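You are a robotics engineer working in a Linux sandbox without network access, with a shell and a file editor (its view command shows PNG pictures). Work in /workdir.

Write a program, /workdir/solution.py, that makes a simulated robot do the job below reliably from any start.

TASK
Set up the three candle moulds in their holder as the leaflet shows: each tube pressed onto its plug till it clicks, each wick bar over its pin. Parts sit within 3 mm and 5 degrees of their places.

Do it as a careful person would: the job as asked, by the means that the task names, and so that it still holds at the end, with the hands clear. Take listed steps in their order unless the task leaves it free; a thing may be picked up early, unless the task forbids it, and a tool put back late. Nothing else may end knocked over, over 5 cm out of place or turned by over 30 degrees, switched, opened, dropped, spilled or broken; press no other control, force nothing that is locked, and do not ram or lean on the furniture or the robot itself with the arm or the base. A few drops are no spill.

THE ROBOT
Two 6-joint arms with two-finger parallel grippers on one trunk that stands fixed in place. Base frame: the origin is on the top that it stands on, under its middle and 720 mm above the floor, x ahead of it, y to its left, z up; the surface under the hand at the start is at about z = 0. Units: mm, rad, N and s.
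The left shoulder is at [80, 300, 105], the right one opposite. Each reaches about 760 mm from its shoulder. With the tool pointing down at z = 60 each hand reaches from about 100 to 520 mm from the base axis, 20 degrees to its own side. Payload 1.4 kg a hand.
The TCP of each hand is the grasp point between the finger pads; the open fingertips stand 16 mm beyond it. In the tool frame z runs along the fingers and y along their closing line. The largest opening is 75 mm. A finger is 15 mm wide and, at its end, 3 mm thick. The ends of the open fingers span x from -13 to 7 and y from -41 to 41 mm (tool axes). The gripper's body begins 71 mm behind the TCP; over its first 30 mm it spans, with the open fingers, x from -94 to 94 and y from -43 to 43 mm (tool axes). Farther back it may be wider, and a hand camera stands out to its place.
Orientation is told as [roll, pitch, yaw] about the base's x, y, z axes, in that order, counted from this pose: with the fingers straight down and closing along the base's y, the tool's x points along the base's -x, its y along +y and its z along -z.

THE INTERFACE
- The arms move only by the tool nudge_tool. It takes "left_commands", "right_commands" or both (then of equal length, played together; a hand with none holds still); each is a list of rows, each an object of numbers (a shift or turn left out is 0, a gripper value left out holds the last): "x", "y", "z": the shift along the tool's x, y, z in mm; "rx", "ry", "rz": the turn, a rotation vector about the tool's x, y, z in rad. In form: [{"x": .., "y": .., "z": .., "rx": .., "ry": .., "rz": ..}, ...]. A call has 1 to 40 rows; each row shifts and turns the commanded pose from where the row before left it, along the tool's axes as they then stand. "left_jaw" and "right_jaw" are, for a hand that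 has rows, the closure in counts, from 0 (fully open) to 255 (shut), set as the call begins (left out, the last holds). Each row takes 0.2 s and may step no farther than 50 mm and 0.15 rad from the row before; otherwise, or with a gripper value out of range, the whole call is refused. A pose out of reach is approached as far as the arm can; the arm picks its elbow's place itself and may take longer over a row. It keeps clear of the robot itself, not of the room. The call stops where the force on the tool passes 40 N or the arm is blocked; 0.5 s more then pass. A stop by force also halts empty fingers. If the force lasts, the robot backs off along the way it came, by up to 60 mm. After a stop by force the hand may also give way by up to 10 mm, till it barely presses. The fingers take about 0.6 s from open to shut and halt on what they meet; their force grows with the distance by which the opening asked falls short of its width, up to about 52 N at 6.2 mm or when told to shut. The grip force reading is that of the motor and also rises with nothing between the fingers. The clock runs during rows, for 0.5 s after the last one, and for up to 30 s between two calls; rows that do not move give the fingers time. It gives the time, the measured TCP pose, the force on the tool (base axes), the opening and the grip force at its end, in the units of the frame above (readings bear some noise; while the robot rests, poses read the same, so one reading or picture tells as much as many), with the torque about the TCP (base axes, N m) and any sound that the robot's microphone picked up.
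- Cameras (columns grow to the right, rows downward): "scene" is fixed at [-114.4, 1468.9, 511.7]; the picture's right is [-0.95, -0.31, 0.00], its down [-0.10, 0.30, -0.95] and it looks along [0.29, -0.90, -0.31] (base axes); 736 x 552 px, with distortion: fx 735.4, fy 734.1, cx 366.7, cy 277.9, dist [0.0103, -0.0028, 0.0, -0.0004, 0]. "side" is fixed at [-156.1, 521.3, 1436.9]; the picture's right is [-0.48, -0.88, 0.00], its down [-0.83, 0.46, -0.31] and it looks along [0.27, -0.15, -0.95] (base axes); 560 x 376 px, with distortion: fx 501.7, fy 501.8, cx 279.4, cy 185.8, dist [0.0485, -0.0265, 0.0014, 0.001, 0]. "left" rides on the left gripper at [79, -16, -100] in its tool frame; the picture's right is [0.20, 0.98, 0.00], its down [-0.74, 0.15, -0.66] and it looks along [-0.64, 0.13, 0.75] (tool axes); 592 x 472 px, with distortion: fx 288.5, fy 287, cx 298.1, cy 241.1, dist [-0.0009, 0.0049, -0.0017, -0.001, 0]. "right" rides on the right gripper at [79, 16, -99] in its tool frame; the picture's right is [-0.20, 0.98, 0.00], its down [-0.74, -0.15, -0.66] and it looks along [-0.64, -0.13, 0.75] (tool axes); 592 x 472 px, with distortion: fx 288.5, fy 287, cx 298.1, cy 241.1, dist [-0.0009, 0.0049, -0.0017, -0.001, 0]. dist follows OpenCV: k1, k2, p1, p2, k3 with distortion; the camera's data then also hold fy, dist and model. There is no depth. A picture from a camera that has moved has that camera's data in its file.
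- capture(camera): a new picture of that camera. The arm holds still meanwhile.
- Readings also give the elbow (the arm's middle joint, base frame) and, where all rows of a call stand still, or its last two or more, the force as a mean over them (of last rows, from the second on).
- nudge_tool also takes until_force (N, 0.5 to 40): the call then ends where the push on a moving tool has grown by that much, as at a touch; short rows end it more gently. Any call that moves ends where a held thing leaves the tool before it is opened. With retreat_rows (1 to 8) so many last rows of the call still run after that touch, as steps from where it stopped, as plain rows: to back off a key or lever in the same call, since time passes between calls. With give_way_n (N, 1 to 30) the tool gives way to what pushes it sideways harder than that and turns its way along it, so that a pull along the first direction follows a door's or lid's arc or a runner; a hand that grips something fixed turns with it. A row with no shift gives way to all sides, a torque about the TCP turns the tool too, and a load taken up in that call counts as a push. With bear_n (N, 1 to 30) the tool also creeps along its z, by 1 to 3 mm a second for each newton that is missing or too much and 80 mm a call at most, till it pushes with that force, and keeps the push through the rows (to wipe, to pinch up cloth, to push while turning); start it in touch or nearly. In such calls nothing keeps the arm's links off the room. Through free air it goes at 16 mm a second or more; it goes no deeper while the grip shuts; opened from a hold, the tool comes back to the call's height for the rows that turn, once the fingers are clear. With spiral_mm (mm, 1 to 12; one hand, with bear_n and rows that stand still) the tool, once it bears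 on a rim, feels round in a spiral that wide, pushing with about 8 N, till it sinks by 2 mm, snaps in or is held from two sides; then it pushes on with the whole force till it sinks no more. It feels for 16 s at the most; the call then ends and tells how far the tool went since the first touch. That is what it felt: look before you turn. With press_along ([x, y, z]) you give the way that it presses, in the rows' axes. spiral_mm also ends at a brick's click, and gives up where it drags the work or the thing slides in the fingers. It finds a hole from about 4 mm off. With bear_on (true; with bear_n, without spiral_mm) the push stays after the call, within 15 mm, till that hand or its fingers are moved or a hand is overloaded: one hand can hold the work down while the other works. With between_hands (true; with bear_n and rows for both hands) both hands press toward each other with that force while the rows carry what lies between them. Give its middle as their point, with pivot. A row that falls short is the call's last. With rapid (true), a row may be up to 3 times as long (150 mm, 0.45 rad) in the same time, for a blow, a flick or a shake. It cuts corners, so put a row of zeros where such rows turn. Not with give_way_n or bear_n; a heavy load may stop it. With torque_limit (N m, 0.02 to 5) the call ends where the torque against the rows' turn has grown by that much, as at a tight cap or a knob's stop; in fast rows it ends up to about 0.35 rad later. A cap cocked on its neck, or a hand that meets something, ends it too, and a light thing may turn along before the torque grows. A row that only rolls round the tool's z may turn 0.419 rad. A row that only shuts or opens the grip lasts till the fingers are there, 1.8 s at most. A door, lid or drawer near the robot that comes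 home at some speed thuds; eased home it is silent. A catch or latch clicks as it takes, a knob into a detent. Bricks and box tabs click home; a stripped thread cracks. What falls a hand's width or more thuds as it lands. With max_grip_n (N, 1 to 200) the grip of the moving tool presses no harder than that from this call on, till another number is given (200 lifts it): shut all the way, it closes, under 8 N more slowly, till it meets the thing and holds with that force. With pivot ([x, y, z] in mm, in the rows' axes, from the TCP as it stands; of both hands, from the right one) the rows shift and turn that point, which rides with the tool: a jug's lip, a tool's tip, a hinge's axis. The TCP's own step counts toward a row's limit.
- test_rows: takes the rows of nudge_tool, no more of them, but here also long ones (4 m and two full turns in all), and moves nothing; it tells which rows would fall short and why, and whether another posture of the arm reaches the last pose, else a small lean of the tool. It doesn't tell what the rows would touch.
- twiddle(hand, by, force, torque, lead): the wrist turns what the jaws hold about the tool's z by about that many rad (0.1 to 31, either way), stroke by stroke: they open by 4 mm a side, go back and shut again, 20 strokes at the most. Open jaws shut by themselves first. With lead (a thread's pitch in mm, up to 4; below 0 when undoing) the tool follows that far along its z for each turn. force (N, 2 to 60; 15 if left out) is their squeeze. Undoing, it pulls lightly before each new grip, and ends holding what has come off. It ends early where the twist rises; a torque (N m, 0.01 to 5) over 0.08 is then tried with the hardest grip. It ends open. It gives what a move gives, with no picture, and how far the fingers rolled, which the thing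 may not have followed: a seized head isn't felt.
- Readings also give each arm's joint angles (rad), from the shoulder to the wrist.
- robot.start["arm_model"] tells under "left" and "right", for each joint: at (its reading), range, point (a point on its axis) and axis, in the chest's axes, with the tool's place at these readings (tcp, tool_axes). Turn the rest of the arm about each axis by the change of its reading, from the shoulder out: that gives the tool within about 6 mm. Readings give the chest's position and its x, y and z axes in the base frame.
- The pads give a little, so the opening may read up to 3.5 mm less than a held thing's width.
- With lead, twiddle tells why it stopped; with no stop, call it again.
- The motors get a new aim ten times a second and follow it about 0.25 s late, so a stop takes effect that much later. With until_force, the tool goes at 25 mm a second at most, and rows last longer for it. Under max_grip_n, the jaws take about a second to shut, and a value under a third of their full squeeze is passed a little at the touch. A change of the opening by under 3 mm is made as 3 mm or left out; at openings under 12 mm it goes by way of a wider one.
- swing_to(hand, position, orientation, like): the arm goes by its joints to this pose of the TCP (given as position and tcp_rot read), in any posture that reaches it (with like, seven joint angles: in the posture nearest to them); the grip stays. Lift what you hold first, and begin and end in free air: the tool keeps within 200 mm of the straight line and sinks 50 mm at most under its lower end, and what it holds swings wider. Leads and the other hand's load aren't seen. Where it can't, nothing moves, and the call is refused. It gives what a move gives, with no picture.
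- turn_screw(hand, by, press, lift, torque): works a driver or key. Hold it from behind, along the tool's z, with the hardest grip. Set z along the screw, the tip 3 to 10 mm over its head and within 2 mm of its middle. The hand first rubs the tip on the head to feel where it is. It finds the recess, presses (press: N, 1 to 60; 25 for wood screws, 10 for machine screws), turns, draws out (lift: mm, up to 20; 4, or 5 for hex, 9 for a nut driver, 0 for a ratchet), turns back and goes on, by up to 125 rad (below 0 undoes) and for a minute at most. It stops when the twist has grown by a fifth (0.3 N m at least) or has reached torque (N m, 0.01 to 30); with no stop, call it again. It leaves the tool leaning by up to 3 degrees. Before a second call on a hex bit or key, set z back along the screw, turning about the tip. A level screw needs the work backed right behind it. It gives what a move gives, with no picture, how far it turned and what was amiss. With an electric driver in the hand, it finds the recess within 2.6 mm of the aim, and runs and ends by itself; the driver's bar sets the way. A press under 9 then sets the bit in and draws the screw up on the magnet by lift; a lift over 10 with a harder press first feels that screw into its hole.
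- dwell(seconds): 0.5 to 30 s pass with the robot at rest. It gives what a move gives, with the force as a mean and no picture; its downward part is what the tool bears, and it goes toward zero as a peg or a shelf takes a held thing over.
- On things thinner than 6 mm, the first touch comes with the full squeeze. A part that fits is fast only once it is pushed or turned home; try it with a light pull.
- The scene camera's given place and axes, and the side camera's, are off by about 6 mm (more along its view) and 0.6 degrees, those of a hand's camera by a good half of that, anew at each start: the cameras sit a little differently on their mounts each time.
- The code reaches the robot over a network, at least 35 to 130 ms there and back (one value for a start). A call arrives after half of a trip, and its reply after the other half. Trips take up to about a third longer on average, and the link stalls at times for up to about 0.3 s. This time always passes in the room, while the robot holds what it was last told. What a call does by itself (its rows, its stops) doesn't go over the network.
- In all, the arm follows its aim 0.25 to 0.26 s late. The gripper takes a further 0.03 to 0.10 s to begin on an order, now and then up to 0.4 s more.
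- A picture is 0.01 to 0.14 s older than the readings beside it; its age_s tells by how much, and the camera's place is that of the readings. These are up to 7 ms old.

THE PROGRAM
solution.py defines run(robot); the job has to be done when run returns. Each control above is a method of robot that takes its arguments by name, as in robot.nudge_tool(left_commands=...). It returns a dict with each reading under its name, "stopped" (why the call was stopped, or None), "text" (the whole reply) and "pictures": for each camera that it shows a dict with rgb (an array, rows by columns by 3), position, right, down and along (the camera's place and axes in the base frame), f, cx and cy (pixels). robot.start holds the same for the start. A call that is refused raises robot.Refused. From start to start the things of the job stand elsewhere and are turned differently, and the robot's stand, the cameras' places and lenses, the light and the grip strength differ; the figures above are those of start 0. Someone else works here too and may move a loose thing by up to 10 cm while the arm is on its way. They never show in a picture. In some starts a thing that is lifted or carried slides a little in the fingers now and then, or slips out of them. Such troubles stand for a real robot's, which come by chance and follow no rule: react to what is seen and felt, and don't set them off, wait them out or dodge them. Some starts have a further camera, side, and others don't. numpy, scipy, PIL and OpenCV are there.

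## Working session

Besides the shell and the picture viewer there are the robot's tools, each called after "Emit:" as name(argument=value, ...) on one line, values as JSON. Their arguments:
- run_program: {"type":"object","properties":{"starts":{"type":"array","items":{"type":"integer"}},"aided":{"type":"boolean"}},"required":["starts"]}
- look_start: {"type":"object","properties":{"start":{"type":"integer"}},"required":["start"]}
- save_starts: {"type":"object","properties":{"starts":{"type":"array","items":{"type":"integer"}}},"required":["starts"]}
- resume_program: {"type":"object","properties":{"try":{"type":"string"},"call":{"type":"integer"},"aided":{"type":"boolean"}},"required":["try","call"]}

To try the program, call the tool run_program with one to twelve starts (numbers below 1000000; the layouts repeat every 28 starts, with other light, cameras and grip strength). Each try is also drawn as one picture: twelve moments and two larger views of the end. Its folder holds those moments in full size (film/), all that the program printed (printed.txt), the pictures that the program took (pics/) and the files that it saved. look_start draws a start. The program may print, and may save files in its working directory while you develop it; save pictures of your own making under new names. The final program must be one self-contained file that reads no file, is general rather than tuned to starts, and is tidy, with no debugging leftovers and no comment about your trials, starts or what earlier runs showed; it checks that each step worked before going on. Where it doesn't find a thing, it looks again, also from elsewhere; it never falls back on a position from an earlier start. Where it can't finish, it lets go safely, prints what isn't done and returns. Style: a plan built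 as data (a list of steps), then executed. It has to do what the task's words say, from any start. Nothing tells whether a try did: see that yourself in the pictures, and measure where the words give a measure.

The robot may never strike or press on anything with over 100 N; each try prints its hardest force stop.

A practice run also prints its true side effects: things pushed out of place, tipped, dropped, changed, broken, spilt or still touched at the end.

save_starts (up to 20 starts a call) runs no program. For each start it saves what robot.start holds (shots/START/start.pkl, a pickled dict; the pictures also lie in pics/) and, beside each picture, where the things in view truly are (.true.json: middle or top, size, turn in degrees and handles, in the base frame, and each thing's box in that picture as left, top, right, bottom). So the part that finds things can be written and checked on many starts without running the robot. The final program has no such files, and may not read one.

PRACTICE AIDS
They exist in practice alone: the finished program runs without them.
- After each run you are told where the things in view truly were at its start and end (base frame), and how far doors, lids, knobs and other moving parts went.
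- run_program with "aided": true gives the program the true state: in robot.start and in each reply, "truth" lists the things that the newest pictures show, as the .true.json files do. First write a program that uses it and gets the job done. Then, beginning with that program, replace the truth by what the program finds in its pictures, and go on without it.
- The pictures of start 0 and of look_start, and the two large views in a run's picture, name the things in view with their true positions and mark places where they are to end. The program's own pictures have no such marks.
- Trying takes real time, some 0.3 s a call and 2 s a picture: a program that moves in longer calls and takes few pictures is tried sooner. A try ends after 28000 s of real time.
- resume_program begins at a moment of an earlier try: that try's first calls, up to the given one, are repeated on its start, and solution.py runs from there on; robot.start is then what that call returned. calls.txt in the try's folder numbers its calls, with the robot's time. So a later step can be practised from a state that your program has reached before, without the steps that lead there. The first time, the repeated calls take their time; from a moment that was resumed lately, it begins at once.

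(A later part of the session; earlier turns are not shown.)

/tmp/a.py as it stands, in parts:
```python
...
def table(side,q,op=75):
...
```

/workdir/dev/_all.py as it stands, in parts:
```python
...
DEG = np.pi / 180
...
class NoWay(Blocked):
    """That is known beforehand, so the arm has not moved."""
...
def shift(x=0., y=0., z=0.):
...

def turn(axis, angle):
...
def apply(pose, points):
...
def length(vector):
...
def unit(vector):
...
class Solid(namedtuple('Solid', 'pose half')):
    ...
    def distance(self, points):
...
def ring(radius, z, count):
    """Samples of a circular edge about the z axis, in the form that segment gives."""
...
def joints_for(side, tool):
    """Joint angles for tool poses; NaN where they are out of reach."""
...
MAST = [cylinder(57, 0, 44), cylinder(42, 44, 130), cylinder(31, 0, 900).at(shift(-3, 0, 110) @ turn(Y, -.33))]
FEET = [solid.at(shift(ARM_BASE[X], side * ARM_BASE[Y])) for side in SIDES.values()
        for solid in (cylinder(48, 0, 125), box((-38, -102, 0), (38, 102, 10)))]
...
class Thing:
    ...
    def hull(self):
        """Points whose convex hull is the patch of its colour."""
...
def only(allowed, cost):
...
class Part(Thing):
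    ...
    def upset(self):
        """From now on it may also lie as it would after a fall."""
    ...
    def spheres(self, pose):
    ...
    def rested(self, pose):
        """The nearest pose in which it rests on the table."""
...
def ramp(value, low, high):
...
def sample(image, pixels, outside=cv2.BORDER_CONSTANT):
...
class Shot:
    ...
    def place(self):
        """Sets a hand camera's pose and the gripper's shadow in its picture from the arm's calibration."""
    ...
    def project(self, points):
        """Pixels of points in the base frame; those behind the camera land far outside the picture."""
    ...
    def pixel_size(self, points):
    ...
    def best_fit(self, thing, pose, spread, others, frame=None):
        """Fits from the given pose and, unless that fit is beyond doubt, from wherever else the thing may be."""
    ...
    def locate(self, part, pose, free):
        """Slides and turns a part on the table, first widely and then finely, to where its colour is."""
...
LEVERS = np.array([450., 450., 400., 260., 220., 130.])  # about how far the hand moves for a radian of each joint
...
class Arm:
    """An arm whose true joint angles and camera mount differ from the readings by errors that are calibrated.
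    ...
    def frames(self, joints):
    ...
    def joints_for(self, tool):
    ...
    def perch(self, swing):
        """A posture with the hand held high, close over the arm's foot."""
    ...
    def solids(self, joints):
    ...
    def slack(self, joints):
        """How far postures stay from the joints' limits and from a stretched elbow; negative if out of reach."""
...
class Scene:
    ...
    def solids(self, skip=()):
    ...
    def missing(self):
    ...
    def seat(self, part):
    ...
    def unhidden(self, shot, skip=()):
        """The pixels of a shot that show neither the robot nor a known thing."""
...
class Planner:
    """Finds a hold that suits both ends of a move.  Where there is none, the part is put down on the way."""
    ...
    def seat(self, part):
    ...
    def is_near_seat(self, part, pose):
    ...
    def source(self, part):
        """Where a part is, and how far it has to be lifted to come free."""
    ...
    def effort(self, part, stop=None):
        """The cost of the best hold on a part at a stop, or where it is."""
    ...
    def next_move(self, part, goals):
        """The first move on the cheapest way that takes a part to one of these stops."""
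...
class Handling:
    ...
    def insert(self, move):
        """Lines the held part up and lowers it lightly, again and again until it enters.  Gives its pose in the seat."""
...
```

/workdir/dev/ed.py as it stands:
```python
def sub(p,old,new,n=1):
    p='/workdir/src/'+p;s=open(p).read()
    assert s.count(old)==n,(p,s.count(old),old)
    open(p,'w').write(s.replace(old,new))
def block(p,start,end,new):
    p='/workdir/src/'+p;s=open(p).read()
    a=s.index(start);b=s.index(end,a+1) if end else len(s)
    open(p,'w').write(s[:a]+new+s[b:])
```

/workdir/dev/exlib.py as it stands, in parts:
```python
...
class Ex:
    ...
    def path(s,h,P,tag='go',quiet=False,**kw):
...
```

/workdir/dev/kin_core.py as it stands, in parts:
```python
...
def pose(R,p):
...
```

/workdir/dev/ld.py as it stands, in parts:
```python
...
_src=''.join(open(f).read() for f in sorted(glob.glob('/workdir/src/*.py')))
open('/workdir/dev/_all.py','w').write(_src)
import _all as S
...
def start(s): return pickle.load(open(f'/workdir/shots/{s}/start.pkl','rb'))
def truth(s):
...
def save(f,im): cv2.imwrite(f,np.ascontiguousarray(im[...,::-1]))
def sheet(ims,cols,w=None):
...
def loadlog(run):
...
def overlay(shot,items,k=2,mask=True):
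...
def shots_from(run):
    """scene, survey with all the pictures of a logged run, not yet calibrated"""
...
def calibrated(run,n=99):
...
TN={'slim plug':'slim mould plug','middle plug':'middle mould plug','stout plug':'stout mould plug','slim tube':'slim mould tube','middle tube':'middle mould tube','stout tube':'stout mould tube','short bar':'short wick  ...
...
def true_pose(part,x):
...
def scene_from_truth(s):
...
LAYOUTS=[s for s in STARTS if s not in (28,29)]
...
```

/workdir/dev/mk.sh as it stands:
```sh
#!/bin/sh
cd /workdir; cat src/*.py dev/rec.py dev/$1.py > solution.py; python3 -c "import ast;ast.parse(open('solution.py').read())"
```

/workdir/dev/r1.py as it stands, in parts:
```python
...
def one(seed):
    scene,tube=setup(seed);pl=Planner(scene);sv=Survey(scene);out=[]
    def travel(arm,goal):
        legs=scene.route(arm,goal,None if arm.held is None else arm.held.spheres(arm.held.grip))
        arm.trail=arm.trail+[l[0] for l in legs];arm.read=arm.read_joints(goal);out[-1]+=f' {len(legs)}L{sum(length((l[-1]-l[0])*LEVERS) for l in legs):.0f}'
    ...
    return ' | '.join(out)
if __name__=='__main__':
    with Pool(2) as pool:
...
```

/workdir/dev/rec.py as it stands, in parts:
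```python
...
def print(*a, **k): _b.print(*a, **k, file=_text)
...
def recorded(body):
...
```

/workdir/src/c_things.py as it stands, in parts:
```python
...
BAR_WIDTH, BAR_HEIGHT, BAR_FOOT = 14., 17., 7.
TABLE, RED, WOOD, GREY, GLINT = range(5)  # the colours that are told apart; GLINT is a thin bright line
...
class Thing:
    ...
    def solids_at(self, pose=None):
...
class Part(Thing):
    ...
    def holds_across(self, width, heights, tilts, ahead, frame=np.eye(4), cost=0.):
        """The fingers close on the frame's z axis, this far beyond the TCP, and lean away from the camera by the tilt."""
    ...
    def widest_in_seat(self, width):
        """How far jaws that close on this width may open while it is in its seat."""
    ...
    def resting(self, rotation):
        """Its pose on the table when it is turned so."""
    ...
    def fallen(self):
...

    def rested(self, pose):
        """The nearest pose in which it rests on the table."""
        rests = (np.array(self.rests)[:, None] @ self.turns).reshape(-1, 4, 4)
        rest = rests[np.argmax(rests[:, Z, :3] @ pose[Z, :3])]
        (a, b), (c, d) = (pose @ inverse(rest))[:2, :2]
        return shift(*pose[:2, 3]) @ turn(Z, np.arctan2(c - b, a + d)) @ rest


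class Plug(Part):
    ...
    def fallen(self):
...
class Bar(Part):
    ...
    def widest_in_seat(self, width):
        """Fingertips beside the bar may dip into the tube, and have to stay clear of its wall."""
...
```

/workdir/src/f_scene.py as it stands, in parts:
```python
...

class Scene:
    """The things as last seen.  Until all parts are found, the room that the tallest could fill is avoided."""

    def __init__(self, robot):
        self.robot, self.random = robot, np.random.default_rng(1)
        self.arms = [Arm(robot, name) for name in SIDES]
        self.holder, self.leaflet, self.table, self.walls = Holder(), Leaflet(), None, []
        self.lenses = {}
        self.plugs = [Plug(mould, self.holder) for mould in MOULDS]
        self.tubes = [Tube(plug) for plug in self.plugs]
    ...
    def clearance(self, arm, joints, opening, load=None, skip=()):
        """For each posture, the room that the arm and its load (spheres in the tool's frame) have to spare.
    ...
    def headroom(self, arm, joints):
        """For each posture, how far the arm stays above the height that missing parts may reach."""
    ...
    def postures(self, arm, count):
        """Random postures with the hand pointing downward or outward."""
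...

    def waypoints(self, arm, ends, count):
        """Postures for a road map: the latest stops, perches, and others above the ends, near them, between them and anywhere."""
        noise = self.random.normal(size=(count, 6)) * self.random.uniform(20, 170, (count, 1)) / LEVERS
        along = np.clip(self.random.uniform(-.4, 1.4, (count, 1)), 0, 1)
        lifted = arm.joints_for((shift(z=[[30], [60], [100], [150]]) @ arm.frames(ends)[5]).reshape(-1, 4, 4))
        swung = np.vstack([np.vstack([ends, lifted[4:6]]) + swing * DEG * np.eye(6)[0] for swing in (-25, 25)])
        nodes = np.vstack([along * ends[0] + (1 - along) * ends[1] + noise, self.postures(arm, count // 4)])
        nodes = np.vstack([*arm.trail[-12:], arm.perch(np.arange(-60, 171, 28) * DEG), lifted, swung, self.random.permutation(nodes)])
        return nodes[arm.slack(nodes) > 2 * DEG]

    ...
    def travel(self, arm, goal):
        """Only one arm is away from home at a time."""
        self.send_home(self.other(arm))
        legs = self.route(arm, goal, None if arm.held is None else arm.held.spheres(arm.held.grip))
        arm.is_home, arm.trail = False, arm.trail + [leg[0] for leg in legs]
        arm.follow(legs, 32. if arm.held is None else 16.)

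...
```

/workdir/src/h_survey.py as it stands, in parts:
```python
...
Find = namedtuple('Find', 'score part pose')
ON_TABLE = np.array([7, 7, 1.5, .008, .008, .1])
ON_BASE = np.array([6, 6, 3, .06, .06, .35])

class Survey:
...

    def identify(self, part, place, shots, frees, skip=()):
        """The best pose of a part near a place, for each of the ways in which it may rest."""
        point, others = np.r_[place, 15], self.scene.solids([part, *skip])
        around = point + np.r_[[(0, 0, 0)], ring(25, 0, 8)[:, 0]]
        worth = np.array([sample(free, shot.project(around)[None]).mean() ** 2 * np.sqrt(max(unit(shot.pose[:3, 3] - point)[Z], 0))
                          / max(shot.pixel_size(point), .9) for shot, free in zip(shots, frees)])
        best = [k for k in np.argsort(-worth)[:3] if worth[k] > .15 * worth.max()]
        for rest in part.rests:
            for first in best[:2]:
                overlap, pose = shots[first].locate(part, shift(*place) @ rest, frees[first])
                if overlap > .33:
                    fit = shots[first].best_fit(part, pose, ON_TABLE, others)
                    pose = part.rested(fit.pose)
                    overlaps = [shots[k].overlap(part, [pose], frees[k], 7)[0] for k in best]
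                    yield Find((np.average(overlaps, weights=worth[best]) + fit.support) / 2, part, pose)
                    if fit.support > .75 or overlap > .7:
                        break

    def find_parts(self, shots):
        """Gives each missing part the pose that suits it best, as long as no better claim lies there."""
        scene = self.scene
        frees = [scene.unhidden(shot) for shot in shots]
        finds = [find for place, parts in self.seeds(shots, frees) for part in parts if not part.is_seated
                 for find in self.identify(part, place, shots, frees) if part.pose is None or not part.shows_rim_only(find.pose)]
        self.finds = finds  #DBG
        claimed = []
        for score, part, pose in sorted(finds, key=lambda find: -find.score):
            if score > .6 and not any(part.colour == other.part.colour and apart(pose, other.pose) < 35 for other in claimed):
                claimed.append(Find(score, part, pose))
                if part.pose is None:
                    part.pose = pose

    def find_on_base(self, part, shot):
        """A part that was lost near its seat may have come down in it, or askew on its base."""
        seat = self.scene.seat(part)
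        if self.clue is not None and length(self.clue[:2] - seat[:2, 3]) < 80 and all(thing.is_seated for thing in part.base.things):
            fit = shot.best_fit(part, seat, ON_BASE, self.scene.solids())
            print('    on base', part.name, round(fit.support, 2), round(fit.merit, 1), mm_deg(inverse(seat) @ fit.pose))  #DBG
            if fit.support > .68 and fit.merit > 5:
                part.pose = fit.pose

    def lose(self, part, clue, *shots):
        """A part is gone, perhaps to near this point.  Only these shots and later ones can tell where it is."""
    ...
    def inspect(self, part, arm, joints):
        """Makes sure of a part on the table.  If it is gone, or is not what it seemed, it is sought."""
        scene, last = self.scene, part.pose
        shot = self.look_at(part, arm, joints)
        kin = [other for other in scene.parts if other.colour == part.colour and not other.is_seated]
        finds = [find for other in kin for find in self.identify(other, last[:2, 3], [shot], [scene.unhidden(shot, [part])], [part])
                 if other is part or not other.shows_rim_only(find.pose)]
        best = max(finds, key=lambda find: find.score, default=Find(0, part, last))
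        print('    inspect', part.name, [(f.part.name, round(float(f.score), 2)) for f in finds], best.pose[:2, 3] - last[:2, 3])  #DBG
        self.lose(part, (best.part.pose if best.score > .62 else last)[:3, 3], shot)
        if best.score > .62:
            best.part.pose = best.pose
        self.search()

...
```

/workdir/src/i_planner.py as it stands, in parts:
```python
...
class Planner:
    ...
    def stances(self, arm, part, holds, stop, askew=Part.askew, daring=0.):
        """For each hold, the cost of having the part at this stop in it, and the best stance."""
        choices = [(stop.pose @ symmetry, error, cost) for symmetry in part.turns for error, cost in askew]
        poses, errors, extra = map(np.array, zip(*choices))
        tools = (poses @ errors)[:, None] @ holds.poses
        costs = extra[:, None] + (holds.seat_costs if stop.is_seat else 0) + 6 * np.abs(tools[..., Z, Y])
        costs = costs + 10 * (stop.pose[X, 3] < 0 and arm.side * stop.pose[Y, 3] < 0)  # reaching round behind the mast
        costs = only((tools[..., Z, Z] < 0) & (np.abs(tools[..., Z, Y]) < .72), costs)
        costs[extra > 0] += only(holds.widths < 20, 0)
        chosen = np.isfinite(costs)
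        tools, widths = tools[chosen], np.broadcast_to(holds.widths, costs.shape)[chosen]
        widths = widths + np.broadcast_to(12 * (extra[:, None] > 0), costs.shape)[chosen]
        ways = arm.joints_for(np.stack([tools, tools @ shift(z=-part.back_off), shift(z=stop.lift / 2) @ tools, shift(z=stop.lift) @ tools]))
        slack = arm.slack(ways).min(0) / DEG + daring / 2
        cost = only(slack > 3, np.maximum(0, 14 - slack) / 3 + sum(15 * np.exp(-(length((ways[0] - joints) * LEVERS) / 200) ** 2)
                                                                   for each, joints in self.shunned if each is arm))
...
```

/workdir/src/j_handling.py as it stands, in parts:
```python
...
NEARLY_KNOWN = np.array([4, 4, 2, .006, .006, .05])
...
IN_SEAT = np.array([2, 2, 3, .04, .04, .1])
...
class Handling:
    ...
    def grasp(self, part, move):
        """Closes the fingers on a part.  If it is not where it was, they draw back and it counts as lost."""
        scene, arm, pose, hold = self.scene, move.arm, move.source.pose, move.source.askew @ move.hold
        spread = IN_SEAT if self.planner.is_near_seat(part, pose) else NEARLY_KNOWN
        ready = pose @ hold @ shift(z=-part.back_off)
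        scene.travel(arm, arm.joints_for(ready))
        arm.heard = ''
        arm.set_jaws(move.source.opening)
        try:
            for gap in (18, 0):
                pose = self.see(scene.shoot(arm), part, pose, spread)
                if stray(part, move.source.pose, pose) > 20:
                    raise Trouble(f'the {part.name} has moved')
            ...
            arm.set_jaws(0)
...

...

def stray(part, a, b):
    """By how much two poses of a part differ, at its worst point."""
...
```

```bash
cd /workdir; cat > /tmp/e.py <<'E'
import sys; sys.path.insert(0,'/workdir/dev')
from ed import *
sub('f_scene.py','''class Scene:
    """The things as last seen.''','''def stride(a, b):
    """About how far the hand moves from one posture to another."""
    return length((b - a) * LEVERS)


def leg(a, b, step=12.):
    return np.linspace(a, b, int(stride(a, b) / step) + 2)


class RoadMap:
    """Two trees of free ways in joint space.  They grow from the two ends of a route until they meet."""

    def __init__(self, ends, is_free):
        self.is_free, self.trees = is_free, [[end[None]] for end in ends]  # a tree lists the stops from its root to each node

    def free_shares(self, starts, goals):
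        """The share of each straight way that can be gone."""
        legs = [leg(a, b) for a, b in zip(*np.broadcast_arrays(starts, goals))]
        frees = np.split(self.is_free(np.vstack(legs)), np.cumsum([len(each) for each in legs[:-1]], dtype=int))
        return np.array([np.argmin(np.r_[free[1:], False]) / (len(free) - 1) for free in frees])

    def extend(self, tree, goals):
        """Goes toward each goal from the tree's nearest node.  Gives the stops on these ways, and which of them arrive."""
        nodes = np.array([stops[-1] for stops in tree])
        nearest = np.argmin(stride(goals[:, None], nodes), 1)
        shares = self.free_shares(nodes[nearest], goals)
        tips = nodes[nearest] + np.where(shares < 1, .8 * shares, 1)[:, None] * (goals - nodes[nearest])
        ways = [np.vstack([tree[k], tip]) for k, tip in zip(nearest, tips)]
        tree += [way for way in ways if stride(*way[-2:]) > 5]
        return ways, shares == 1

    def grow(self, first, goals):
        """One tree grows toward these postures and the other toward it.  Gives the shortest route, if they meet."""
        ways = self.extend(self.trees[first], goals)[0]
        routes = [np.vstack([way, back[-2::-1]])[::-1 if first else 1] for way, back, meets
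                  in zip(ways, *self.extend(self.trees[1 - first], np.array([way[-1] for way in ways]))) if meets]
        return min(routes, key=lambda stops: stride(stops[:-1], stops[1:]).sum(), default=None)

    def shortened(self, stops):
        """Cuts the corners of a route, and gives it in reverse."""
        rest, kept = np.vstack([stops[:1]] + [leg(a, b, 80.)[1:] for a, b in zip(stops, stops[1:])]), []
        while len(rest) > 1:
            kept.append(rest[-1])
            rest = rest[:1 + np.argmax(np.r_[self.free_shares(rest[-1], rest[:-1])[:-1], 1] == 1)]
        return np.vstack([kept, rest])


class Scene:
    """The things as last seen.''')
block('f_scene.py','    def waypoints(','    def travel(','''    def waypoints(self, arm, ends, count=40):
        """Postures to head for: the latest stops, perches, and others above the ends, near them, between them and anywhere."""
        noise = self.random.normal(size=(count, 6)) * self.random.uniform(30, 220, (count, 1)) / LEVERS
        along = np.clip(self.random.uniform(-.4, 1.4, (count, 1)), 0, 1)
        lifted = arm.joints_for((shift(z=[[30], [60], [100], [150]]) @ arm.frames(ends)[5]).reshape(-1, 4, 4))
        usual = self.random.permutation(np.vstack([*arm.trail[-12:], arm.perch(np.arange(-60, 171, 28) * DEG)]))
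        joints = np.vstack([lifted, usual[:8], along * ends[0] + (1 - along) * ends[1] + noise, self.postures(arm, count // 4)])
        return joints[arm.slack(joints) > 2 * DEG]

    def route(self, arm, goal, load):
        """Legs in joint space from the arm's posture to the goal, with as wide a margin as is readily found."""
        ends = np.array([arm.joints, goal])

        def rooms(joints):
            return np.array([self.clearance(arm, joints, arm.opening, load), self.headroom(arm, joints)])

        def is_free(joints):
            """Where an end has little room, the way has to gain room as it leaves that end."""
            gain = np.multiply.outer([margin / 150, margin / 45], stride(joints[:, None], ends))
            return np.all(rooms(joints) > np.minimum((at_ends[:, None] + gain).min(2), margin), 0)

        at_ends = rooms(ends) - 1.5
        for margin, rounds in ((18, 12), (12, 20), (7, 40), (3, 40)):
            roads = RoadMap(ends, is_free)
            for k in range(rounds):
                stops = roads.grow(k % 2, self.waypoints(arm, ends) if k else ends[1:])
                if stops is not None:
                    stops = roads.shortened(roads.shortened(stops)) if k else ends
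                    return [leg(a, b) for a, b in zip(stops, stops[1:])]
        raise NoWay(f'there is no free way for the {arm.name} arm')

''')
sub('f_scene.py',"arm.trail + [leg[0] for leg in legs]","arm.trail + [each[0] for each in legs]")
E
python3 /tmp/e.py; grep -n "LEVERS" src/*.py | cut -c1-170; OMP_NUM_THREADS=1 timeout 560 python3 dev/r1.py 6
```

```text
src/e_arm.py:3:LEVERS = np.array([450., 450., 400., 260., 220., 130.])  # about how far the hand moves for a radian of each joint
src/f_scene.py:5:    return length((b - a) * LEVERS)
src/f_scene.py:130:        noise = self.random.normal(size=(count, 6)) * self.random.uniform(30, 220, (count, 1)) / LEVERS
src/h_survey.py:184:        noise = scene.random.normal(size=(1500, 6)) * scene.random.uniform(10, 110, (1500, 1)) / LEVERS
src/h_survey.py:191:        worth *= 2 + scene.view(arm, joints, points.mean(0) + ring(90, 0, 12)[:, 0]).mean(1) - length(noise * LEVERS) / 400
src/h_survey.py:192:        return self.look_from_best(arm, joints, worth * ramp(length((joints - arm.joints) * LEVERS), 0, 80))
src/i_planner.py:62:        cost = only(slack > 3, np.maximum(0, 14 - slack) / 3 + sum(15 * np.exp(-(length((ways[0] - joints) * LEVERS) / 200) ** 2)
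src/i_planner.py:158:            change = length((arm.joints_for(shift(z=stop.lift) @ stance.pose @ holds.poses[0]) - arm.joints) * LEVERS)
l t-50 c37 3L1458 2L303 5L1681 ok 22s | r t54 c39 3L1843 1L69 4L1363 ok 4s | r t-42 c44 2L1783 1L129 3L1743 ok 6s
l t-50 c37 3L1653 1L189 FAIL carry 36s | r t54 c39 3L2000 1L46 4L1392 ok 4s | r t-42 c45 2L1896 1L180 3L1870 ok 4s
l t-50 c37 4L1544 2L230 FAIL carry 59s | r t54 c39 3L2011 1L53 3L1482 ok 4s | r t-42 c43 2L1807 1L215 4L1822 ok 4s
r t54 c39 3L1921 1L71 4L1384 ok 5s | r t-42 c42 2L1752 1L139 3L1668 ok 5s | l t-58 c44 FAIL look 59s
l t-50 c37 FAIL look 63s | r t54 c39 3L1890 1L65 3L1418 ok 4s | r t-42 c43 2L1829 1L130 3L1832 ok 4s
l t-50 c37 4L1669 1L203 3L1768 ok 54s | r t54 c39 3L1840 1L52 4L1396 ok 4s | r t-42 c41 2L1844 1L320 3L1798 ok 4s
```

```bash
cd /workdir; OMP_NUM_THREADS=1 timeout 400 python3 dev/p1.py > /tmp/p1_old.txt; cat > /tmp/e.py <<'E'
import sys; sys.path.insert(0,'/workdir/dev')
from ed import *
sub('i_planner.py',"        costs = costs + 10 * (stop.pose[X, 3] < 0 and arm.side * stop.pose[Y, 3] < 0)  # reaching round behind the mast\n","")
sub('i_planner.py',"""        cost = only(slack > 3, np.maximum(0, 14 - slack) / 3 + sum(15 * np.exp(-(length((ways[0] - joints) * LEVERS) / 200) ** 2)
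                                                                   for each, joints in self.shunned if each is arm))
""","""        shyness = sum(15 * np.exp(-(stride(ways[0], joints) / 200) ** 2) for each, joints in self.shunned if each is arm)
        cost = only(slack > 3, np.maximum(0, 14 - slack) / 3 + shyness)
""")
sub('i_planner.py',"length((arm.joints_for(shift(z=stop.lift) @ stance.pose @ holds.poses[0]) - arm.joints) * LEVERS)","stride(arm.joints, arm.joints_for(shift(z=stop.lift) @ stance.pose @ holds.poses[0]))")
sub('h_survey.py',"length((joints - arm.joints) * LEVERS)","stride(arm.joints, joints)")
E
python3 /tmp/e.py; grep -c . /tmp/p1_old.txt
```

```text
28
```

```bash
cd /workdir; OMP_NUM_THREADS=1 timeout 400 python3 dev/p1.py > /tmp/p1_new.txt; diff <(sed 's/([0-9]*s,/(/' /tmp/p1_old.txt) <(sed 's/([0-9]*s,/(/' /tmp/p1_new.txt); cut -c1-220 /tmp/p1_new.txt
```

```text
0 (12s, 13) 
1 (17s, 14) ASIDE long bar inf c15 lw14t20
2 (12s, 13) slim tube[102. 128.] c49 lw36t-60>lw36t30
3 (28s, 13) slim tube[ 118. -138.] c64 rw36t-90>rw36t54
4 (9s, 12) slim tube[399. 119.] c61 rw36t-60>lw36t38
5 (9s, 12) 
6 (8s, 12) 
7 (12s, 13) slim tube[125. 203.] c51 lw36t75>lw36t30
9 (17s, 15) 
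10 (8s, 12) 
11 (15s, 13) ASIDE middle bar inf c13 lw14t10
12 (11s, 14) ASIDE long bar inf c14 lw14t10
13 (13s, 14) 
14 (7s, 12) 
15 (8s, 13) 
16 (6s, 11) stout tube[316. 275.] c24 lw56t46
17 (7s, 12) 
18 (11s, 14) stout plug[746. -38.] c46 rw3t80>lw3t10 | slim tube[ 207. -205.] c49 rw36t-50>lw36t46
19 (7s, 11) 
20 (8s, 12) 
21 (8s, 12) 
22 (8s, 12) 
23 (8s, 12) 
24 (20s, 13) ASIDE long bar inf c14 lw14t15 | stout tube[142. 113.] c36 lw56t86>lw56t-42>lw56t22
25 (8s, 12) 
26 (12s, 13) 
27 (11s, 13) 
36 (11s, 13) slim tube[114. -79.] c46 lw36t-58>rw36t46 | long bar[  31. -152.] c27 rw14t10*
```

```bash
cd /workdir; cat > dev/p2.py <<'E'
from ld import *
from multiprocessing import Pool
# planner on fallen parts: p2.py kind count
def tilt(m): return np.arcsin(-m.hold[2,0])/DEG
def desc(m): return f"{m.arm.name[0]}w{m.width:.0f}t{tilt(m):.0f}/{np.arcsin(-(m.source.pose@m.hold)[2,0])/DEG:.0f}>{np.arcsin(-(m.target.pose@m.hold)[2,0])/DEG:.0f}"+('*' if not np.allclose(m.source.askew,np.eye(4)) else '')
def scenario(kind,seed):
    rng=np.random.default_rng(seed);s=LAYOUTS[seed%len(LAYOUTS)];scene=scene_from_truth(s)
    p=getattr(scene,kind)[seed%3];p.upset()
    for q in scene.parts[:scene.parts.index(p)]: q.pose=scene.seat(q);q.is_seated=True
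    a,b=p.pose[:2,3],scene.seat(p)[:2,3];k=rng.choice({'bars':[1,2,1,2,1,2,0,5],'plugs':[1],'tubes':[1]}[kind])
    while True:
        pose=shift(*(a+rng.uniform(0,.9)*(b-a)+rng.normal(size=2)*40))@turn(Z,rng.uniform(0,6.3))@p.rests[k]
        sp=p.spheres(pose)
        if min((o.distance(sp[:,:3])-sp[:,3]).min() for o in scene.solids([p])+MAST+FEET)>0 and scene.table.distance(pose[:3,3]*[1,1,0])<1: break
    p.pose=pose
    return s,scene,p,k
def one(arg):
    s,scene,p,k=scenario(*arg);pl=Planner(scene);T=time.time();out=[];cost=None;at=p.pose[:2,3].round();e=pl.effort(p)
    for _ in range(5):
        try: m=pl.next_move(p,[pl.seat(p)])
        except Trouble: out.append('FAIL');break
        cost=cost or pl.debug[0];out.append(desc(m));p.pose=p.rested(m.stop.pose)
        if m.stop.is_seat: break
    return f'{arg[1]} L{s} {p.name} rest{k} {at} e{e:.0f} c{cost} ({time.time()-T:.0f}s) '+' '.join(out)
if __name__=='__main__':
    with Pool(2) as pool:
        for r in pool.imap(one,[(sys.argv[1],k) for k in (range(int(sys.argv[2])) if len(sys.argv)==3 else map(int,sys.argv[2:]))]): print(r,flush=True)
E
OMP_NUM_THREADS=1 timeout 570 python3 dev/p2.py bars 30
```

```text
0 L0 long bar rest0 [438.  91.] e4 c18 (0s) lw14t5/5>5
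1 L1 middle bar rest2 [281. 253.] e17 cNone (16s) FAIL
2 L2 short bar rest0 [342. -80.] e4 c16 (0s) lw54t20/20>20
3 L3 long bar rest0 [ 252. -138.] e4 c17 (0s) rw14t15/15>15
4 L4 middle bar rest2 [316. 217.] einf cNone (17s) FAIL
5 L5 short bar rest2 [207. -29.] e16 cNone (17s) FAIL
6 L6 long bar rest2 [ 172. -126.] e13 cNone (17s) FAIL
7 L7 middle bar rest5 [358. 131.] e21 cNone (16s) FAIL
8 L9 short bar rest2 [529. 137.] einf cNone (0s) FAIL
9 L10 long bar rest2 [133. 363.] einf cNone (0s) FAIL
10 L11 middle bar rest0 [273. 166.] e6 c18 (0s) lw64t30/30>30
11 L12 short bar rest2 [525. 128.] einf cNone (0s) FAIL
12 L13 long bar rest1 [529. 177.] einf cNone (0s) FAIL
13 L14 middle bar rest5 [ 344. -165.] einf cNone (0s) FAIL
14 L15 short bar rest2 [ 329. -134.] e16 cNone (17s) FAIL
15 L16 long bar rest5 [259. 180.] e17 cNone (19s) FAIL
16 L17 middle bar rest1 [ 152. -191.] einf cNone (0s) FAIL
17 L18 short bar rest2 [292. 114.] e17 cNone (21s) FAIL
18 L19 long bar rest5 [254. 212.] e18 cNone (18s) FAIL
19 L20 middle bar rest1 [421. 253.] e20 cNone (16s) FAIL
20 L21 short bar rest5 [403.  60.] e15 cNone (17s) FAIL
21 L22 long bar rest1 [141.  54.] e11 cNone (17s) FAIL
22 L23 middle bar rest0 [552. 192.] e9 c20 (0s) lw64t40/40>40
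23 L24 short bar rest1 [375. 219.] einf c33 (0s) lw54t60/-30>60
24 L25 long bar rest2 [530. 238.] e13 cNone (16s) FAIL
25 L26 middle bar rest1 [ 470. -125.] e18 cNone (18s) FAIL
26 L27 short bar rest0 [ 408. -224.] e4 c23 (0s) lw14t45/45>45
27 L36 long bar rest1 [ 117. -163.] e14 cNone (16s) FAIL
28 L0 middle bar rest2 [239. 221.] e19 cNone (15s) FAIL
29 L1 short bar rest5 [204.   7.] e15 cNone (16s) FAIL
```

```bash
cd /workdir; cat > /tmp/e.py <<'E'
import sys; sys.path.insert(0,'/workdir/dev')
from ed import *
block('c_things.py','''    def fallen(self):
        """It is turned upright''','    def widest_in_seat(self, width):\n        """Fingertips','''    def fallen(self):
        """It is turned upright about its length if the fingers span that, and else by standing it on one end."""
        tilts = [quarter + tilt for quarter in range(-180, 180, 90) for tilt in (0, 20, 33, 40, 45, 50, 57, 70)]
        holds = [self.holds_across(BAR_HEIGHT - BAR_FOOT, [0], tilts, 15, shift(z=12) @ turn(X, np.pi / 2), 3)]
        holds += [self.holds_across(BAR_WIDTH, [0], tilts, 15, shift(x, 0, z), 3)
                  for x, z in ((0, 12), (self.span / 2 - 9, 10))]
        holds += [self.holds_across(BAR_WIDTH, [0], tilts, 15, shift(9 - self.span / 2, 0, 10), 3)]
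        if self.fits_lengthwise:
            holds += [self.holds_across(self.span, [0], tilts, 15, shift(z=10) @ turn(Z, np.pi / 2), 3)]
        rotations = [turn(axis, angle * DEG) for axis, angle in ((X, 90), (X, -90), (Y, 90), (Y, -90), (X, 180))]
        return [self.resting(rotation) for rotation in rotations], holds

''')
E
python3 /tmp/e.py; OMP_NUM_THREADS=1 timeout 570 python3 dev/p2.py bars 30
```

```text
0 L0 long bar rest0 [438.  91.] e4 c18 (0s) lw14t5/5>5
1 L1 middle bar rest2 [281. 253.] e13 c63 (47s) lw64t90/0>0 rw10t-0/-40>50 rw14t45/-45>45
2 L2 short bar rest0 [342. -80.] e4 c16 (0s) lw54t20/20>20
3 L3 long bar rest0 [ 252. -138.] e4 c17 (0s) rw14t15/15>15
4 L4 middle bar rest2 [316. 217.] e16 c58 (10s) lw64t50/40>40 lw64t50/-40>50
5 L5 short bar rest2 [207. -29.] e8 c42 (10s) lw10t0/0>0 lw54t50/-40>50
6 L6 long bar rest2 [ 172. -126.] e9 c54 (14s) lw10t0/40>-50 lw14t-40/50>-40 rw14t10/10>10
7 L7 middle bar rest5 [358. 131.] e13 c46 (18s) rw14t-33/33>-57 rw14t55/-35>55
8 L9 short bar rest2 [529. 137.] e12 c48 (11s) lw10t0/20>20 lw54t50/-40>50
9 L10 long bar rest2 [133. 363.] einf cNone (0s) FAIL
10 L11 middle bar rest0 [273. 166.] e6 c18 (0s) lw64t30/30>30
11 L12 short bar rest2 [525. 128.] e10 c53 (15s) lw10t0/20>20 lw54t50/-40>50
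12 L13 long bar rest1 [529. 177.] einf cNone (0s) FAIL
13 L14 middle bar rest5 [ 344. -165.] e16 c49 (21s) lw14t-40/40>-50 lw14t50/-40>50
14 L15 short bar rest2 [ 329. -134.] e12 c46 (10s) rw54t90/0>0 lw54t50/-40>50
15 L16 long bar rest5 [259. 180.] e12 c42 (13s) rw14t-33/33>-57 rw14t65/-25>65
16 L17 middle bar rest1 [ 152. -191.] e11 c51 (16s) lw10t0/33>33 rw64t50/-40>50
17 L18 short bar rest2 [292. 114.] e10 c30 (8s) lw54t-45/45>-45
18 L19 long bar rest5 [254. 212.] e13 c63 (39s) lw14t-20/20>20 lw14t33/-33>57 rw14t45/-45>45
19 L20 middle bar rest1 [421. 253.] e8 c45 (20s) lw10t0/45>-45 rw14t45/-45>45
20 L21 short bar rest5 [403.  60.] e12 c65 (57s) lw54t-0/0>0 lw14t33/-33>57 rw14t50/-40>50
21 L22 long bar rest1 [141.  54.] e8 c57 (30s) rw10t0/0>0 rw10t-0/-40>50 rw14t45/-45>45
22 L23 middle bar rest0 [552. 192.] e9 c20 (0s) lw64t40/40>40
23 L24 short bar rest1 [375. 219.] e11 c23 (0s) lw54t50/-40>50
24 L25 long bar rest2 [530. 238.] e9 c41 (11s) lw10t0/45>-45 rw14t45/-45>45
25 L26 middle bar rest1 [ 470. -125.] e13 c51 (11s) rw64t-90/0>0 rw64t50/-40>50
26 L27 short bar rest0 [ 408. -224.] e4 c23 (0s) lw14t45/45>45
27 L36 long bar rest1 [ 117. -163.] e12 c62 (29s) rw10t0/0>0 lw10t0/45>-45 lw14t-35/55>-35
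28 L0 middle bar rest2 [239. 221.] e14 c59 (35s) lw64t90/0>0 lw64t50/-40>50
29 L1 short bar rest5 [204.   7.] e11 c45 (21s) rw14t-40/40>-50 lw14t-45/45>-45
```

```bash
cd /workdir; cat > /tmp/e.py <<'E'
import sys; sys.path.insert(0,'/workdir/dev')
from ed import *
sub('c_things.py','''        holds += [self.holds_across(BAR_WIDTH, [0], tilts, 15, shift(x, 0, z), 3)
                  for x, z in ((0, 12), (self.span / 2 - 9, 10))]
        holds += [self.holds_across(BAR_WIDTH, [0], tilts, 15, shift(9 - self.span / 2, 0, 10), 3)]
''','''        holds += [self.holds_across(BAR_WIDTH, [0], tilts, 15, shift(end * (self.span / 2 - 9), 0, 12 - 2 * abs(end)), 3)
                  for end in (-1, 0, 1)]
''')
sub('c_things.py','''    def rested(self, pose):''','''    def is_propped(self, pose):
        return stray(self, pose, self.rested(pose)) > 2

    def rested(self, pose):''')
sub('h_survey.py','''ON_BASE = np''','''PROPPED = np.array([7, 7, 9, .15, .15, .15])
ON_BASE = np''')
block('h_survey.py','    def identify(','    def find_parts(','''    def identify(self, part, place, shots, frees, skip=()):
        """The best pose of a part near a place, for each of the ways in which it may rest.

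        After a fall it may also lie on the holder or lean against it.
        """
        point, others = np.r_[place, 15], self.scene.solids([part, *skip])
        around = point + np.r_[[(0, 0, 0)], ring(25, 0, 8)[:, 0]]
        worth = np.array([sample(free, shot.project(around)[None]).mean() ** 2 * np.sqrt(max(unit(shot.pose[:3, 3] - point)[Z], 0))
                          / max(shot.pixel_size(point), .9) for shot, free in zip(shots, frees)])
        best = [k for k in np.argsort(-worth)[:3] if worth[k] > .15 * worth.max()]
        may_lean = part.is_upset and self.scene.holder.solids_at()[0].distance(point) < 60
        for rest, leans in itertools.product(part.rests, range(1 + may_lean)):
            for first in best[:2]:
                overlap, pose = shots[first].locate(part, shift(*place, 18 * leans) @ rest, frees[first])
                if overlap > .33:
                    fit = shots[first].best_fit(part, pose, PROPPED if leans else ON_TABLE, others)
                    pose = fit.pose if leans else part.rested(fit.pose)
                    overlaps = [shots[k].overlap(part, [pose], frees[k], 7)[0] for k in best]
                    yield Find((np.average(overlaps, weights=worth[best]) + fit.support) / 2 - .05 * leans, part, pose)
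                    if fit.support > .75 or overlap > .7:
                        break

    def open_to(self, parts, shot, skip=()):
        """The pixels of a shot in which to seek these parts.  Fallen ones may lie in front of the holder and the plugs."""
        beneath = [thing for thing in [self.scene.holder] + self.scene.plugs
                   if all(part.is_upset and part.colour != thing.colour for part in parts)]
        return self.scene.unhidden(shot, [*skip, *beneath])

''')
sub('h_survey.py',"frees = [scene.unhidden(shot) for shot in shots]\n        finds","frees = [self.open_to(scene.missing(), shot) for shot in shots]\n        finds")
sub('h_survey.py',"""        finds = [find for other in kin for find in self.identify(other, last[:2, 3], [shot], [scene.unhidden(shot, [part])], [part])
""","""        free = self.open_to([part], shot, [part])
        finds = [find for other in kin for find in self.identify(other, last[:2, 3], [shot], [free], [part])
""")
sub('h_survey.py',"""            if fit.support > .68 and fit.merit > 5:
""","""            if fit.support > .68 and fit.merit > 5 and (part.colour != RED or shot.overlap(part, [fit.pose], shot.free)[0] > .4):
""")
sub('j_handling.py',"spread = IN_SEAT if self.planner.is_near_seat(part, pose) else NEARLY_KNOWN","spread = IN_SEAT if self.planner.is_near_seat(part, pose) else PROPPED / 2 if part.is_propped(pose) else NEARLY_KNOWN")
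E
python3 /tmp/e.py
cat > dev/g1.py <<'E'
from ld import *
# g1.py RUN part-index call,call,... : finds a fallen part in these shots
run,k=sys.argv[1],int(sys.argv[2]);calls=[int(c) for c in sys.argv[3].split(',')]
scene,sv=shots_from(run);every=list(sv.shots)
scene,sv=calibrated(run,26);s=int(run.split('start')[1]);t=truth({8:36}.get(s%28,s%28))
part=scene.parts[k]
for p in scene.parts: p.pose=true_pose(p,t[TN[p.name]])
for p in scene.parts[:k]: p.pose=scene.seat(p);p.is_seated=True
shots=[x for x in every if x.call in calls]
for x in shots: x.arm=[a for a in scene.arms if a.name==x.arm.name][0];x.place()
part.upset();sv.lose(part,scene.seat(part)[:3,3]);T=time.time()
sv.find_on_base(part,shots[-1]);print('on base',part.pose is not None)
part.pose=None;sv.find_parts(shots);print(time.time()-T)
for f in sorted(sv.finds,key=lambda f:-f.score)[:6]: print(f.part.name,round(f.score,2),f.pose[:3,3],f.pose[:3,2])
f=max(sv.finds,key=lambda f:f.score)
save('pics/a.png',sheet([overlay(x,[(f.part,f.pose,scene.solids([part]))],2) for x in shots[:4]],2,800))
E
OMP_NUM_THREADS=1 python3 dev/g1.py 027_start53 2 129; python3 - <<'E'
import sys; sys.path.insert(0,'/workdir/dev')
from ld import *
print([i for i,e in enumerate(loadlog('027_start53')) if e[0]=='capture' and i>120])
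E
```

```text
    on base slim plug 0.75 6.1 [ 0.23  3.13  4.71 -5.59  2.1   0.  ]
on base False
2.387876033782959
slim plug 0.72 [451.84 161.93  42.51] [-0.92 -0.4  -0.02]
slim plug 0.7 [455.09 150.23  21.94] [-0.93 -0.35 -0.12]
slim plug 0.58 [436.09 145.03  21.94] [ 0.98  0.18 -0.12]
slim plug 0.55 [435.08 151.97  35.14] [ 0.97  0.24 -0.07]
slim plug 0.5 [445.84 138.62   0.  ] [0. 0. 1.]
slim plug 0.37 [465.83 214.13  19.  ] [-0.06  0.2   0.98]
[121, 129, 132, 136, 139, 142, 144, 147, 150, 152, 154, 157, 160, 163, 165, 168, 171, 174, 176, 178, 180, 182, 184, 187, 191, 193, 196, 199, 201, 203, 205, 208, 210, 212, 215, 218, 220, 222, 225, 228, 231, 233, 235, 238, 241, 243, 245, 248, 251, 253, 256, 258, 261, 264, 267, 270, 272, 274, 276, 278, 280, 282, 284, 286, 290, 292, 294, 296]
```

```bash
cd /workdir; cat > /tmp/e.py <<'E'
import sys; sys.path.insert(0,'/workdir/dev')
from ed import *
sub('h_survey.py',"""        may_lean = part.is_upset and self.scene.holder.solids_at()[0].distance(point) < 60
""","""        holder = self.scene.holder.solids_at()[0]
        may_lean = part.is_upset and holder.distance(point) < 60
""")
sub('h_survey.py',"""                    yield Find((np.average(overlaps, weights=worth[best]) + fit.support) / 2 - .05 * leans, part, pose)
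""","""                    doubt = .05 * leans + .3 * may_lean * ramp(holder.distance(apply(pose, part.hull())).min(), -3, -9)
                    yield Find((np.average(overlaps, weights=worth[best]) + fit.support) / 2 - doubt, part, pose)
""")
E
python3 /tmp/e.py; for c in 129 132 142,144 129,142,144,147; do echo "== $c"; OMP_NUM_THREADS=1 python3 dev/g1.py 027_start53 2 $c | sed -n 2,6p; done
```

```text
== 129
on base False
1.8127458095550537
slim plug 0.72 [451.84 161.93  42.51] [-0.92 -0.4  -0.02]
slim plug 0.4 [455.09 150.23  21.94] [-0.93 -0.35 -0.12]
slim plug 0.31 [435.08 151.97  35.14] [ 0.97  0.24 -0.07]
== 132
on base False
1.8412890434265137
slim plug 0.74 [450.86 166.12  46.25] [-0.91 -0.41 -0.02]
slim plug 0.43 [448.55 141.94  21.94] [-0.86 -0.49 -0.12]
slim plug 0.26 [437.61 138.05  21.94] [ 0.97  0.22 -0.12]
== 142,144
on base False
1.9396288394927979
slim plug 0.77 [452.61 159.62  40.36] [-0.92 -0.4  -0.03]
slim plug 0.65 [436.86 154.08  51.95] [ 0.91  0.4  -0.07]
slim plug 0.43 [456.69 158.19  21.94] [-0.91 -0.38 -0.12]
== 129,142,144,147
on base False
1.7300806045532227
slim plug 0.77 [450.69 159.32  45.61] [-0.92 -0.39  0.05]
slim plug 0.64 [436.44 153.9   52.21] [ 0.91  0.39 -0.1 ]
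slim plug 0.42 [456.68 158.18  21.94] [-0.91 -0.38 -0.12]
```

View /workdir/pics/a.png

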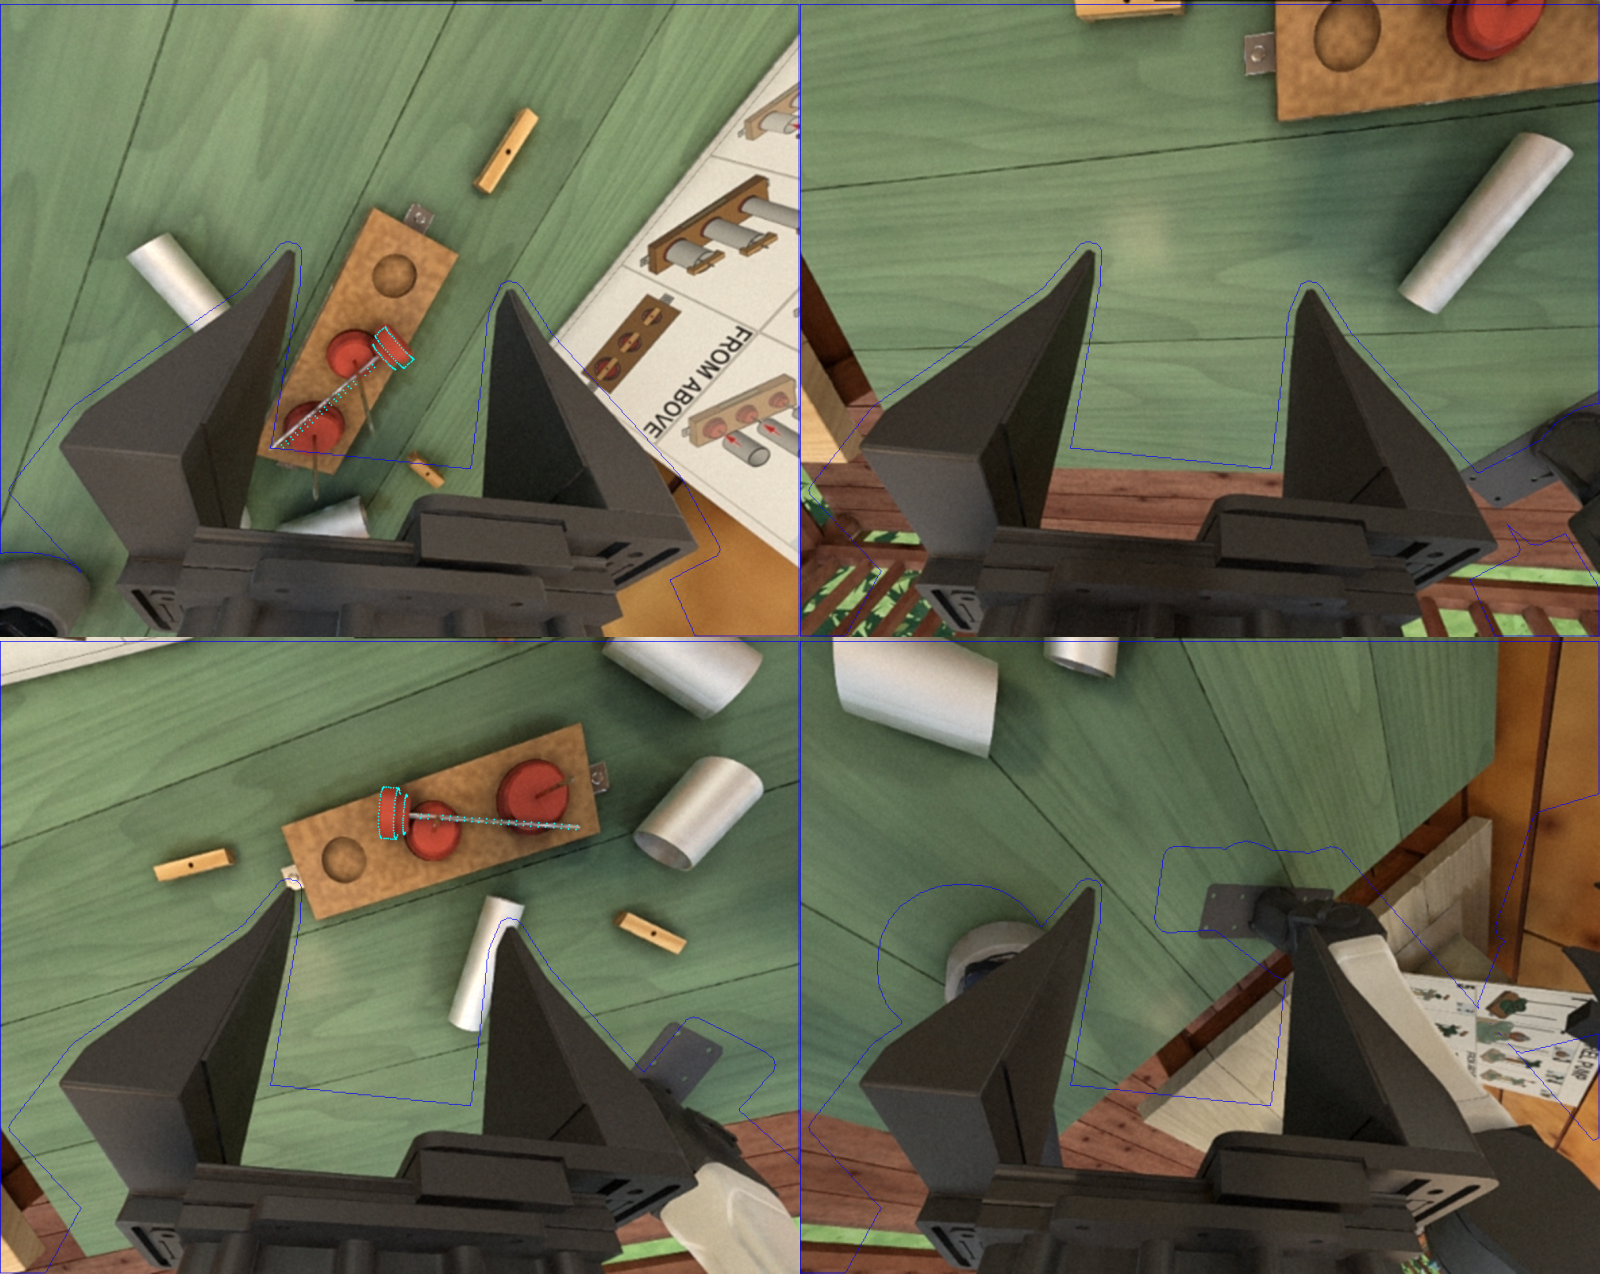

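```bash
cd /workdir; cat > /tmp/e.py <<'E'
import sys,re; sys.path.insert(0,'/workdir/dev')
from ed import *
block('j_handling.py','def stray(part',None,'')
sub('c_things.py','''    def is_propped(self, pose):
        return stray(self, pose, self.rested(pose)) > 2
''','''    def stray(self, a, b):
        """By how much two of its poses differ, at its worst point."""
        points = self.hull()
        if self.is_round:
            points = np.outer([points[:, Z].min(), points[:, Z].max()], np.eye(3)[Z])
        return length(apply(a, points) - apply(b, points)).max()

    def is_propped(self, pose):
        return self.stray(pose, self.rested(pose)) > 2
''')
p='/workdir/src/j_handling.py';s=open(p).read();s=re.sub(r'stray\((part|tube), ',r'\1.stray(',s);open(p,'w').write(s)
E
python3 /tmp/e.py; grep -n "stray" src/*.py | cut -c1-140; tail -8 src/j_handling.py
cat > dev/x6.py <<'E'
# development only: lets some parts fall on purpose, to practise the recovery
_send = Arm.send
_state = {}
def _dropping(arm, aims, **options):
    part = arm.held
    if not _state:
        r = _state['rng'] = np.random.default_rng(int(abs(arm.robot.start['left_position'][0]) * 1000))
        _state['todo'] = {f'{r.choice(["stout", "middle", "slim"])} tube': r.integers(2), **{f'{n} bar': 0 for n in r.choice(['long', 'middle', 'short'], 2, replace=False)}}
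    if part is not None and not options and len(aims) > 15 and part.name in _state['todo'] and not (part.name.endswith('tube') and part.has_clicked) and _state.get('carrying'):
        _state['todo'][part.name] -= 1
        if _state['todo'][part.name] < 0:
            del _state['todo'][part.name]
            k = _state['rng'].integers(3, len(aims) - 4 if part.name.endswith('tube') else min(len(aims) - 4, 16))
            _send(arm, aims[:k])
            _b.print('DROP', len(arm.robot.log), part.name, (arm.tool @ part.grip)[:3, 3].round())
            print('DROP', len(arm.robot.log), part.name, (arm.tool @ part.grip)[:3, 3].round())
            _send(arm, aims[k:k + 3], **{f'{arm.name}_jaw': int(max(0, 255 * (1 - (arm.held_width + 7) / 75)))})
            _send(arm, np.tile(arm.aim, (5, 1)), **{f'{arm.name}_jaw': 255})
            return _send(arm, aims[k + 3:])
    return _send(arm, aims, **options)
Arm.send = _dropping
_travel = Scene.travel
def _travelling(self, arm, goal):
    _state['carrying'] = bool(_state) or _state.clear()
    try: _travel(self, arm, goal)
    finally: _state['carrying'] = False
Scene.travel = _travelling
body = run
run = recorded(body)
E
sh dev/mk.sh x6
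```

```text
src/c_things.py:137:    def stray(self, a, b):
src/c_things.py:145:        return self.stray(pose, self.rested(pose)) > 2
src/j_handling.py:61:                if part.stray(move.source.pose, pose) > 20:
src/j_handling.py:82:            if move and part.stray(part.grip, inverse(move.hold)) < 5:
src/j_handling.py:245:            is_on_plug = tube.stray(tube.pose, self.scene.seat(tube)) < 12
        arm.go_straight(arm.tool @ shift(z=-part.back_off))


def height(arm, seat):
    """How far the held part is above a pose."""
    return (arm.tool @ arm.held.grip - seat)[Z, 3]
```

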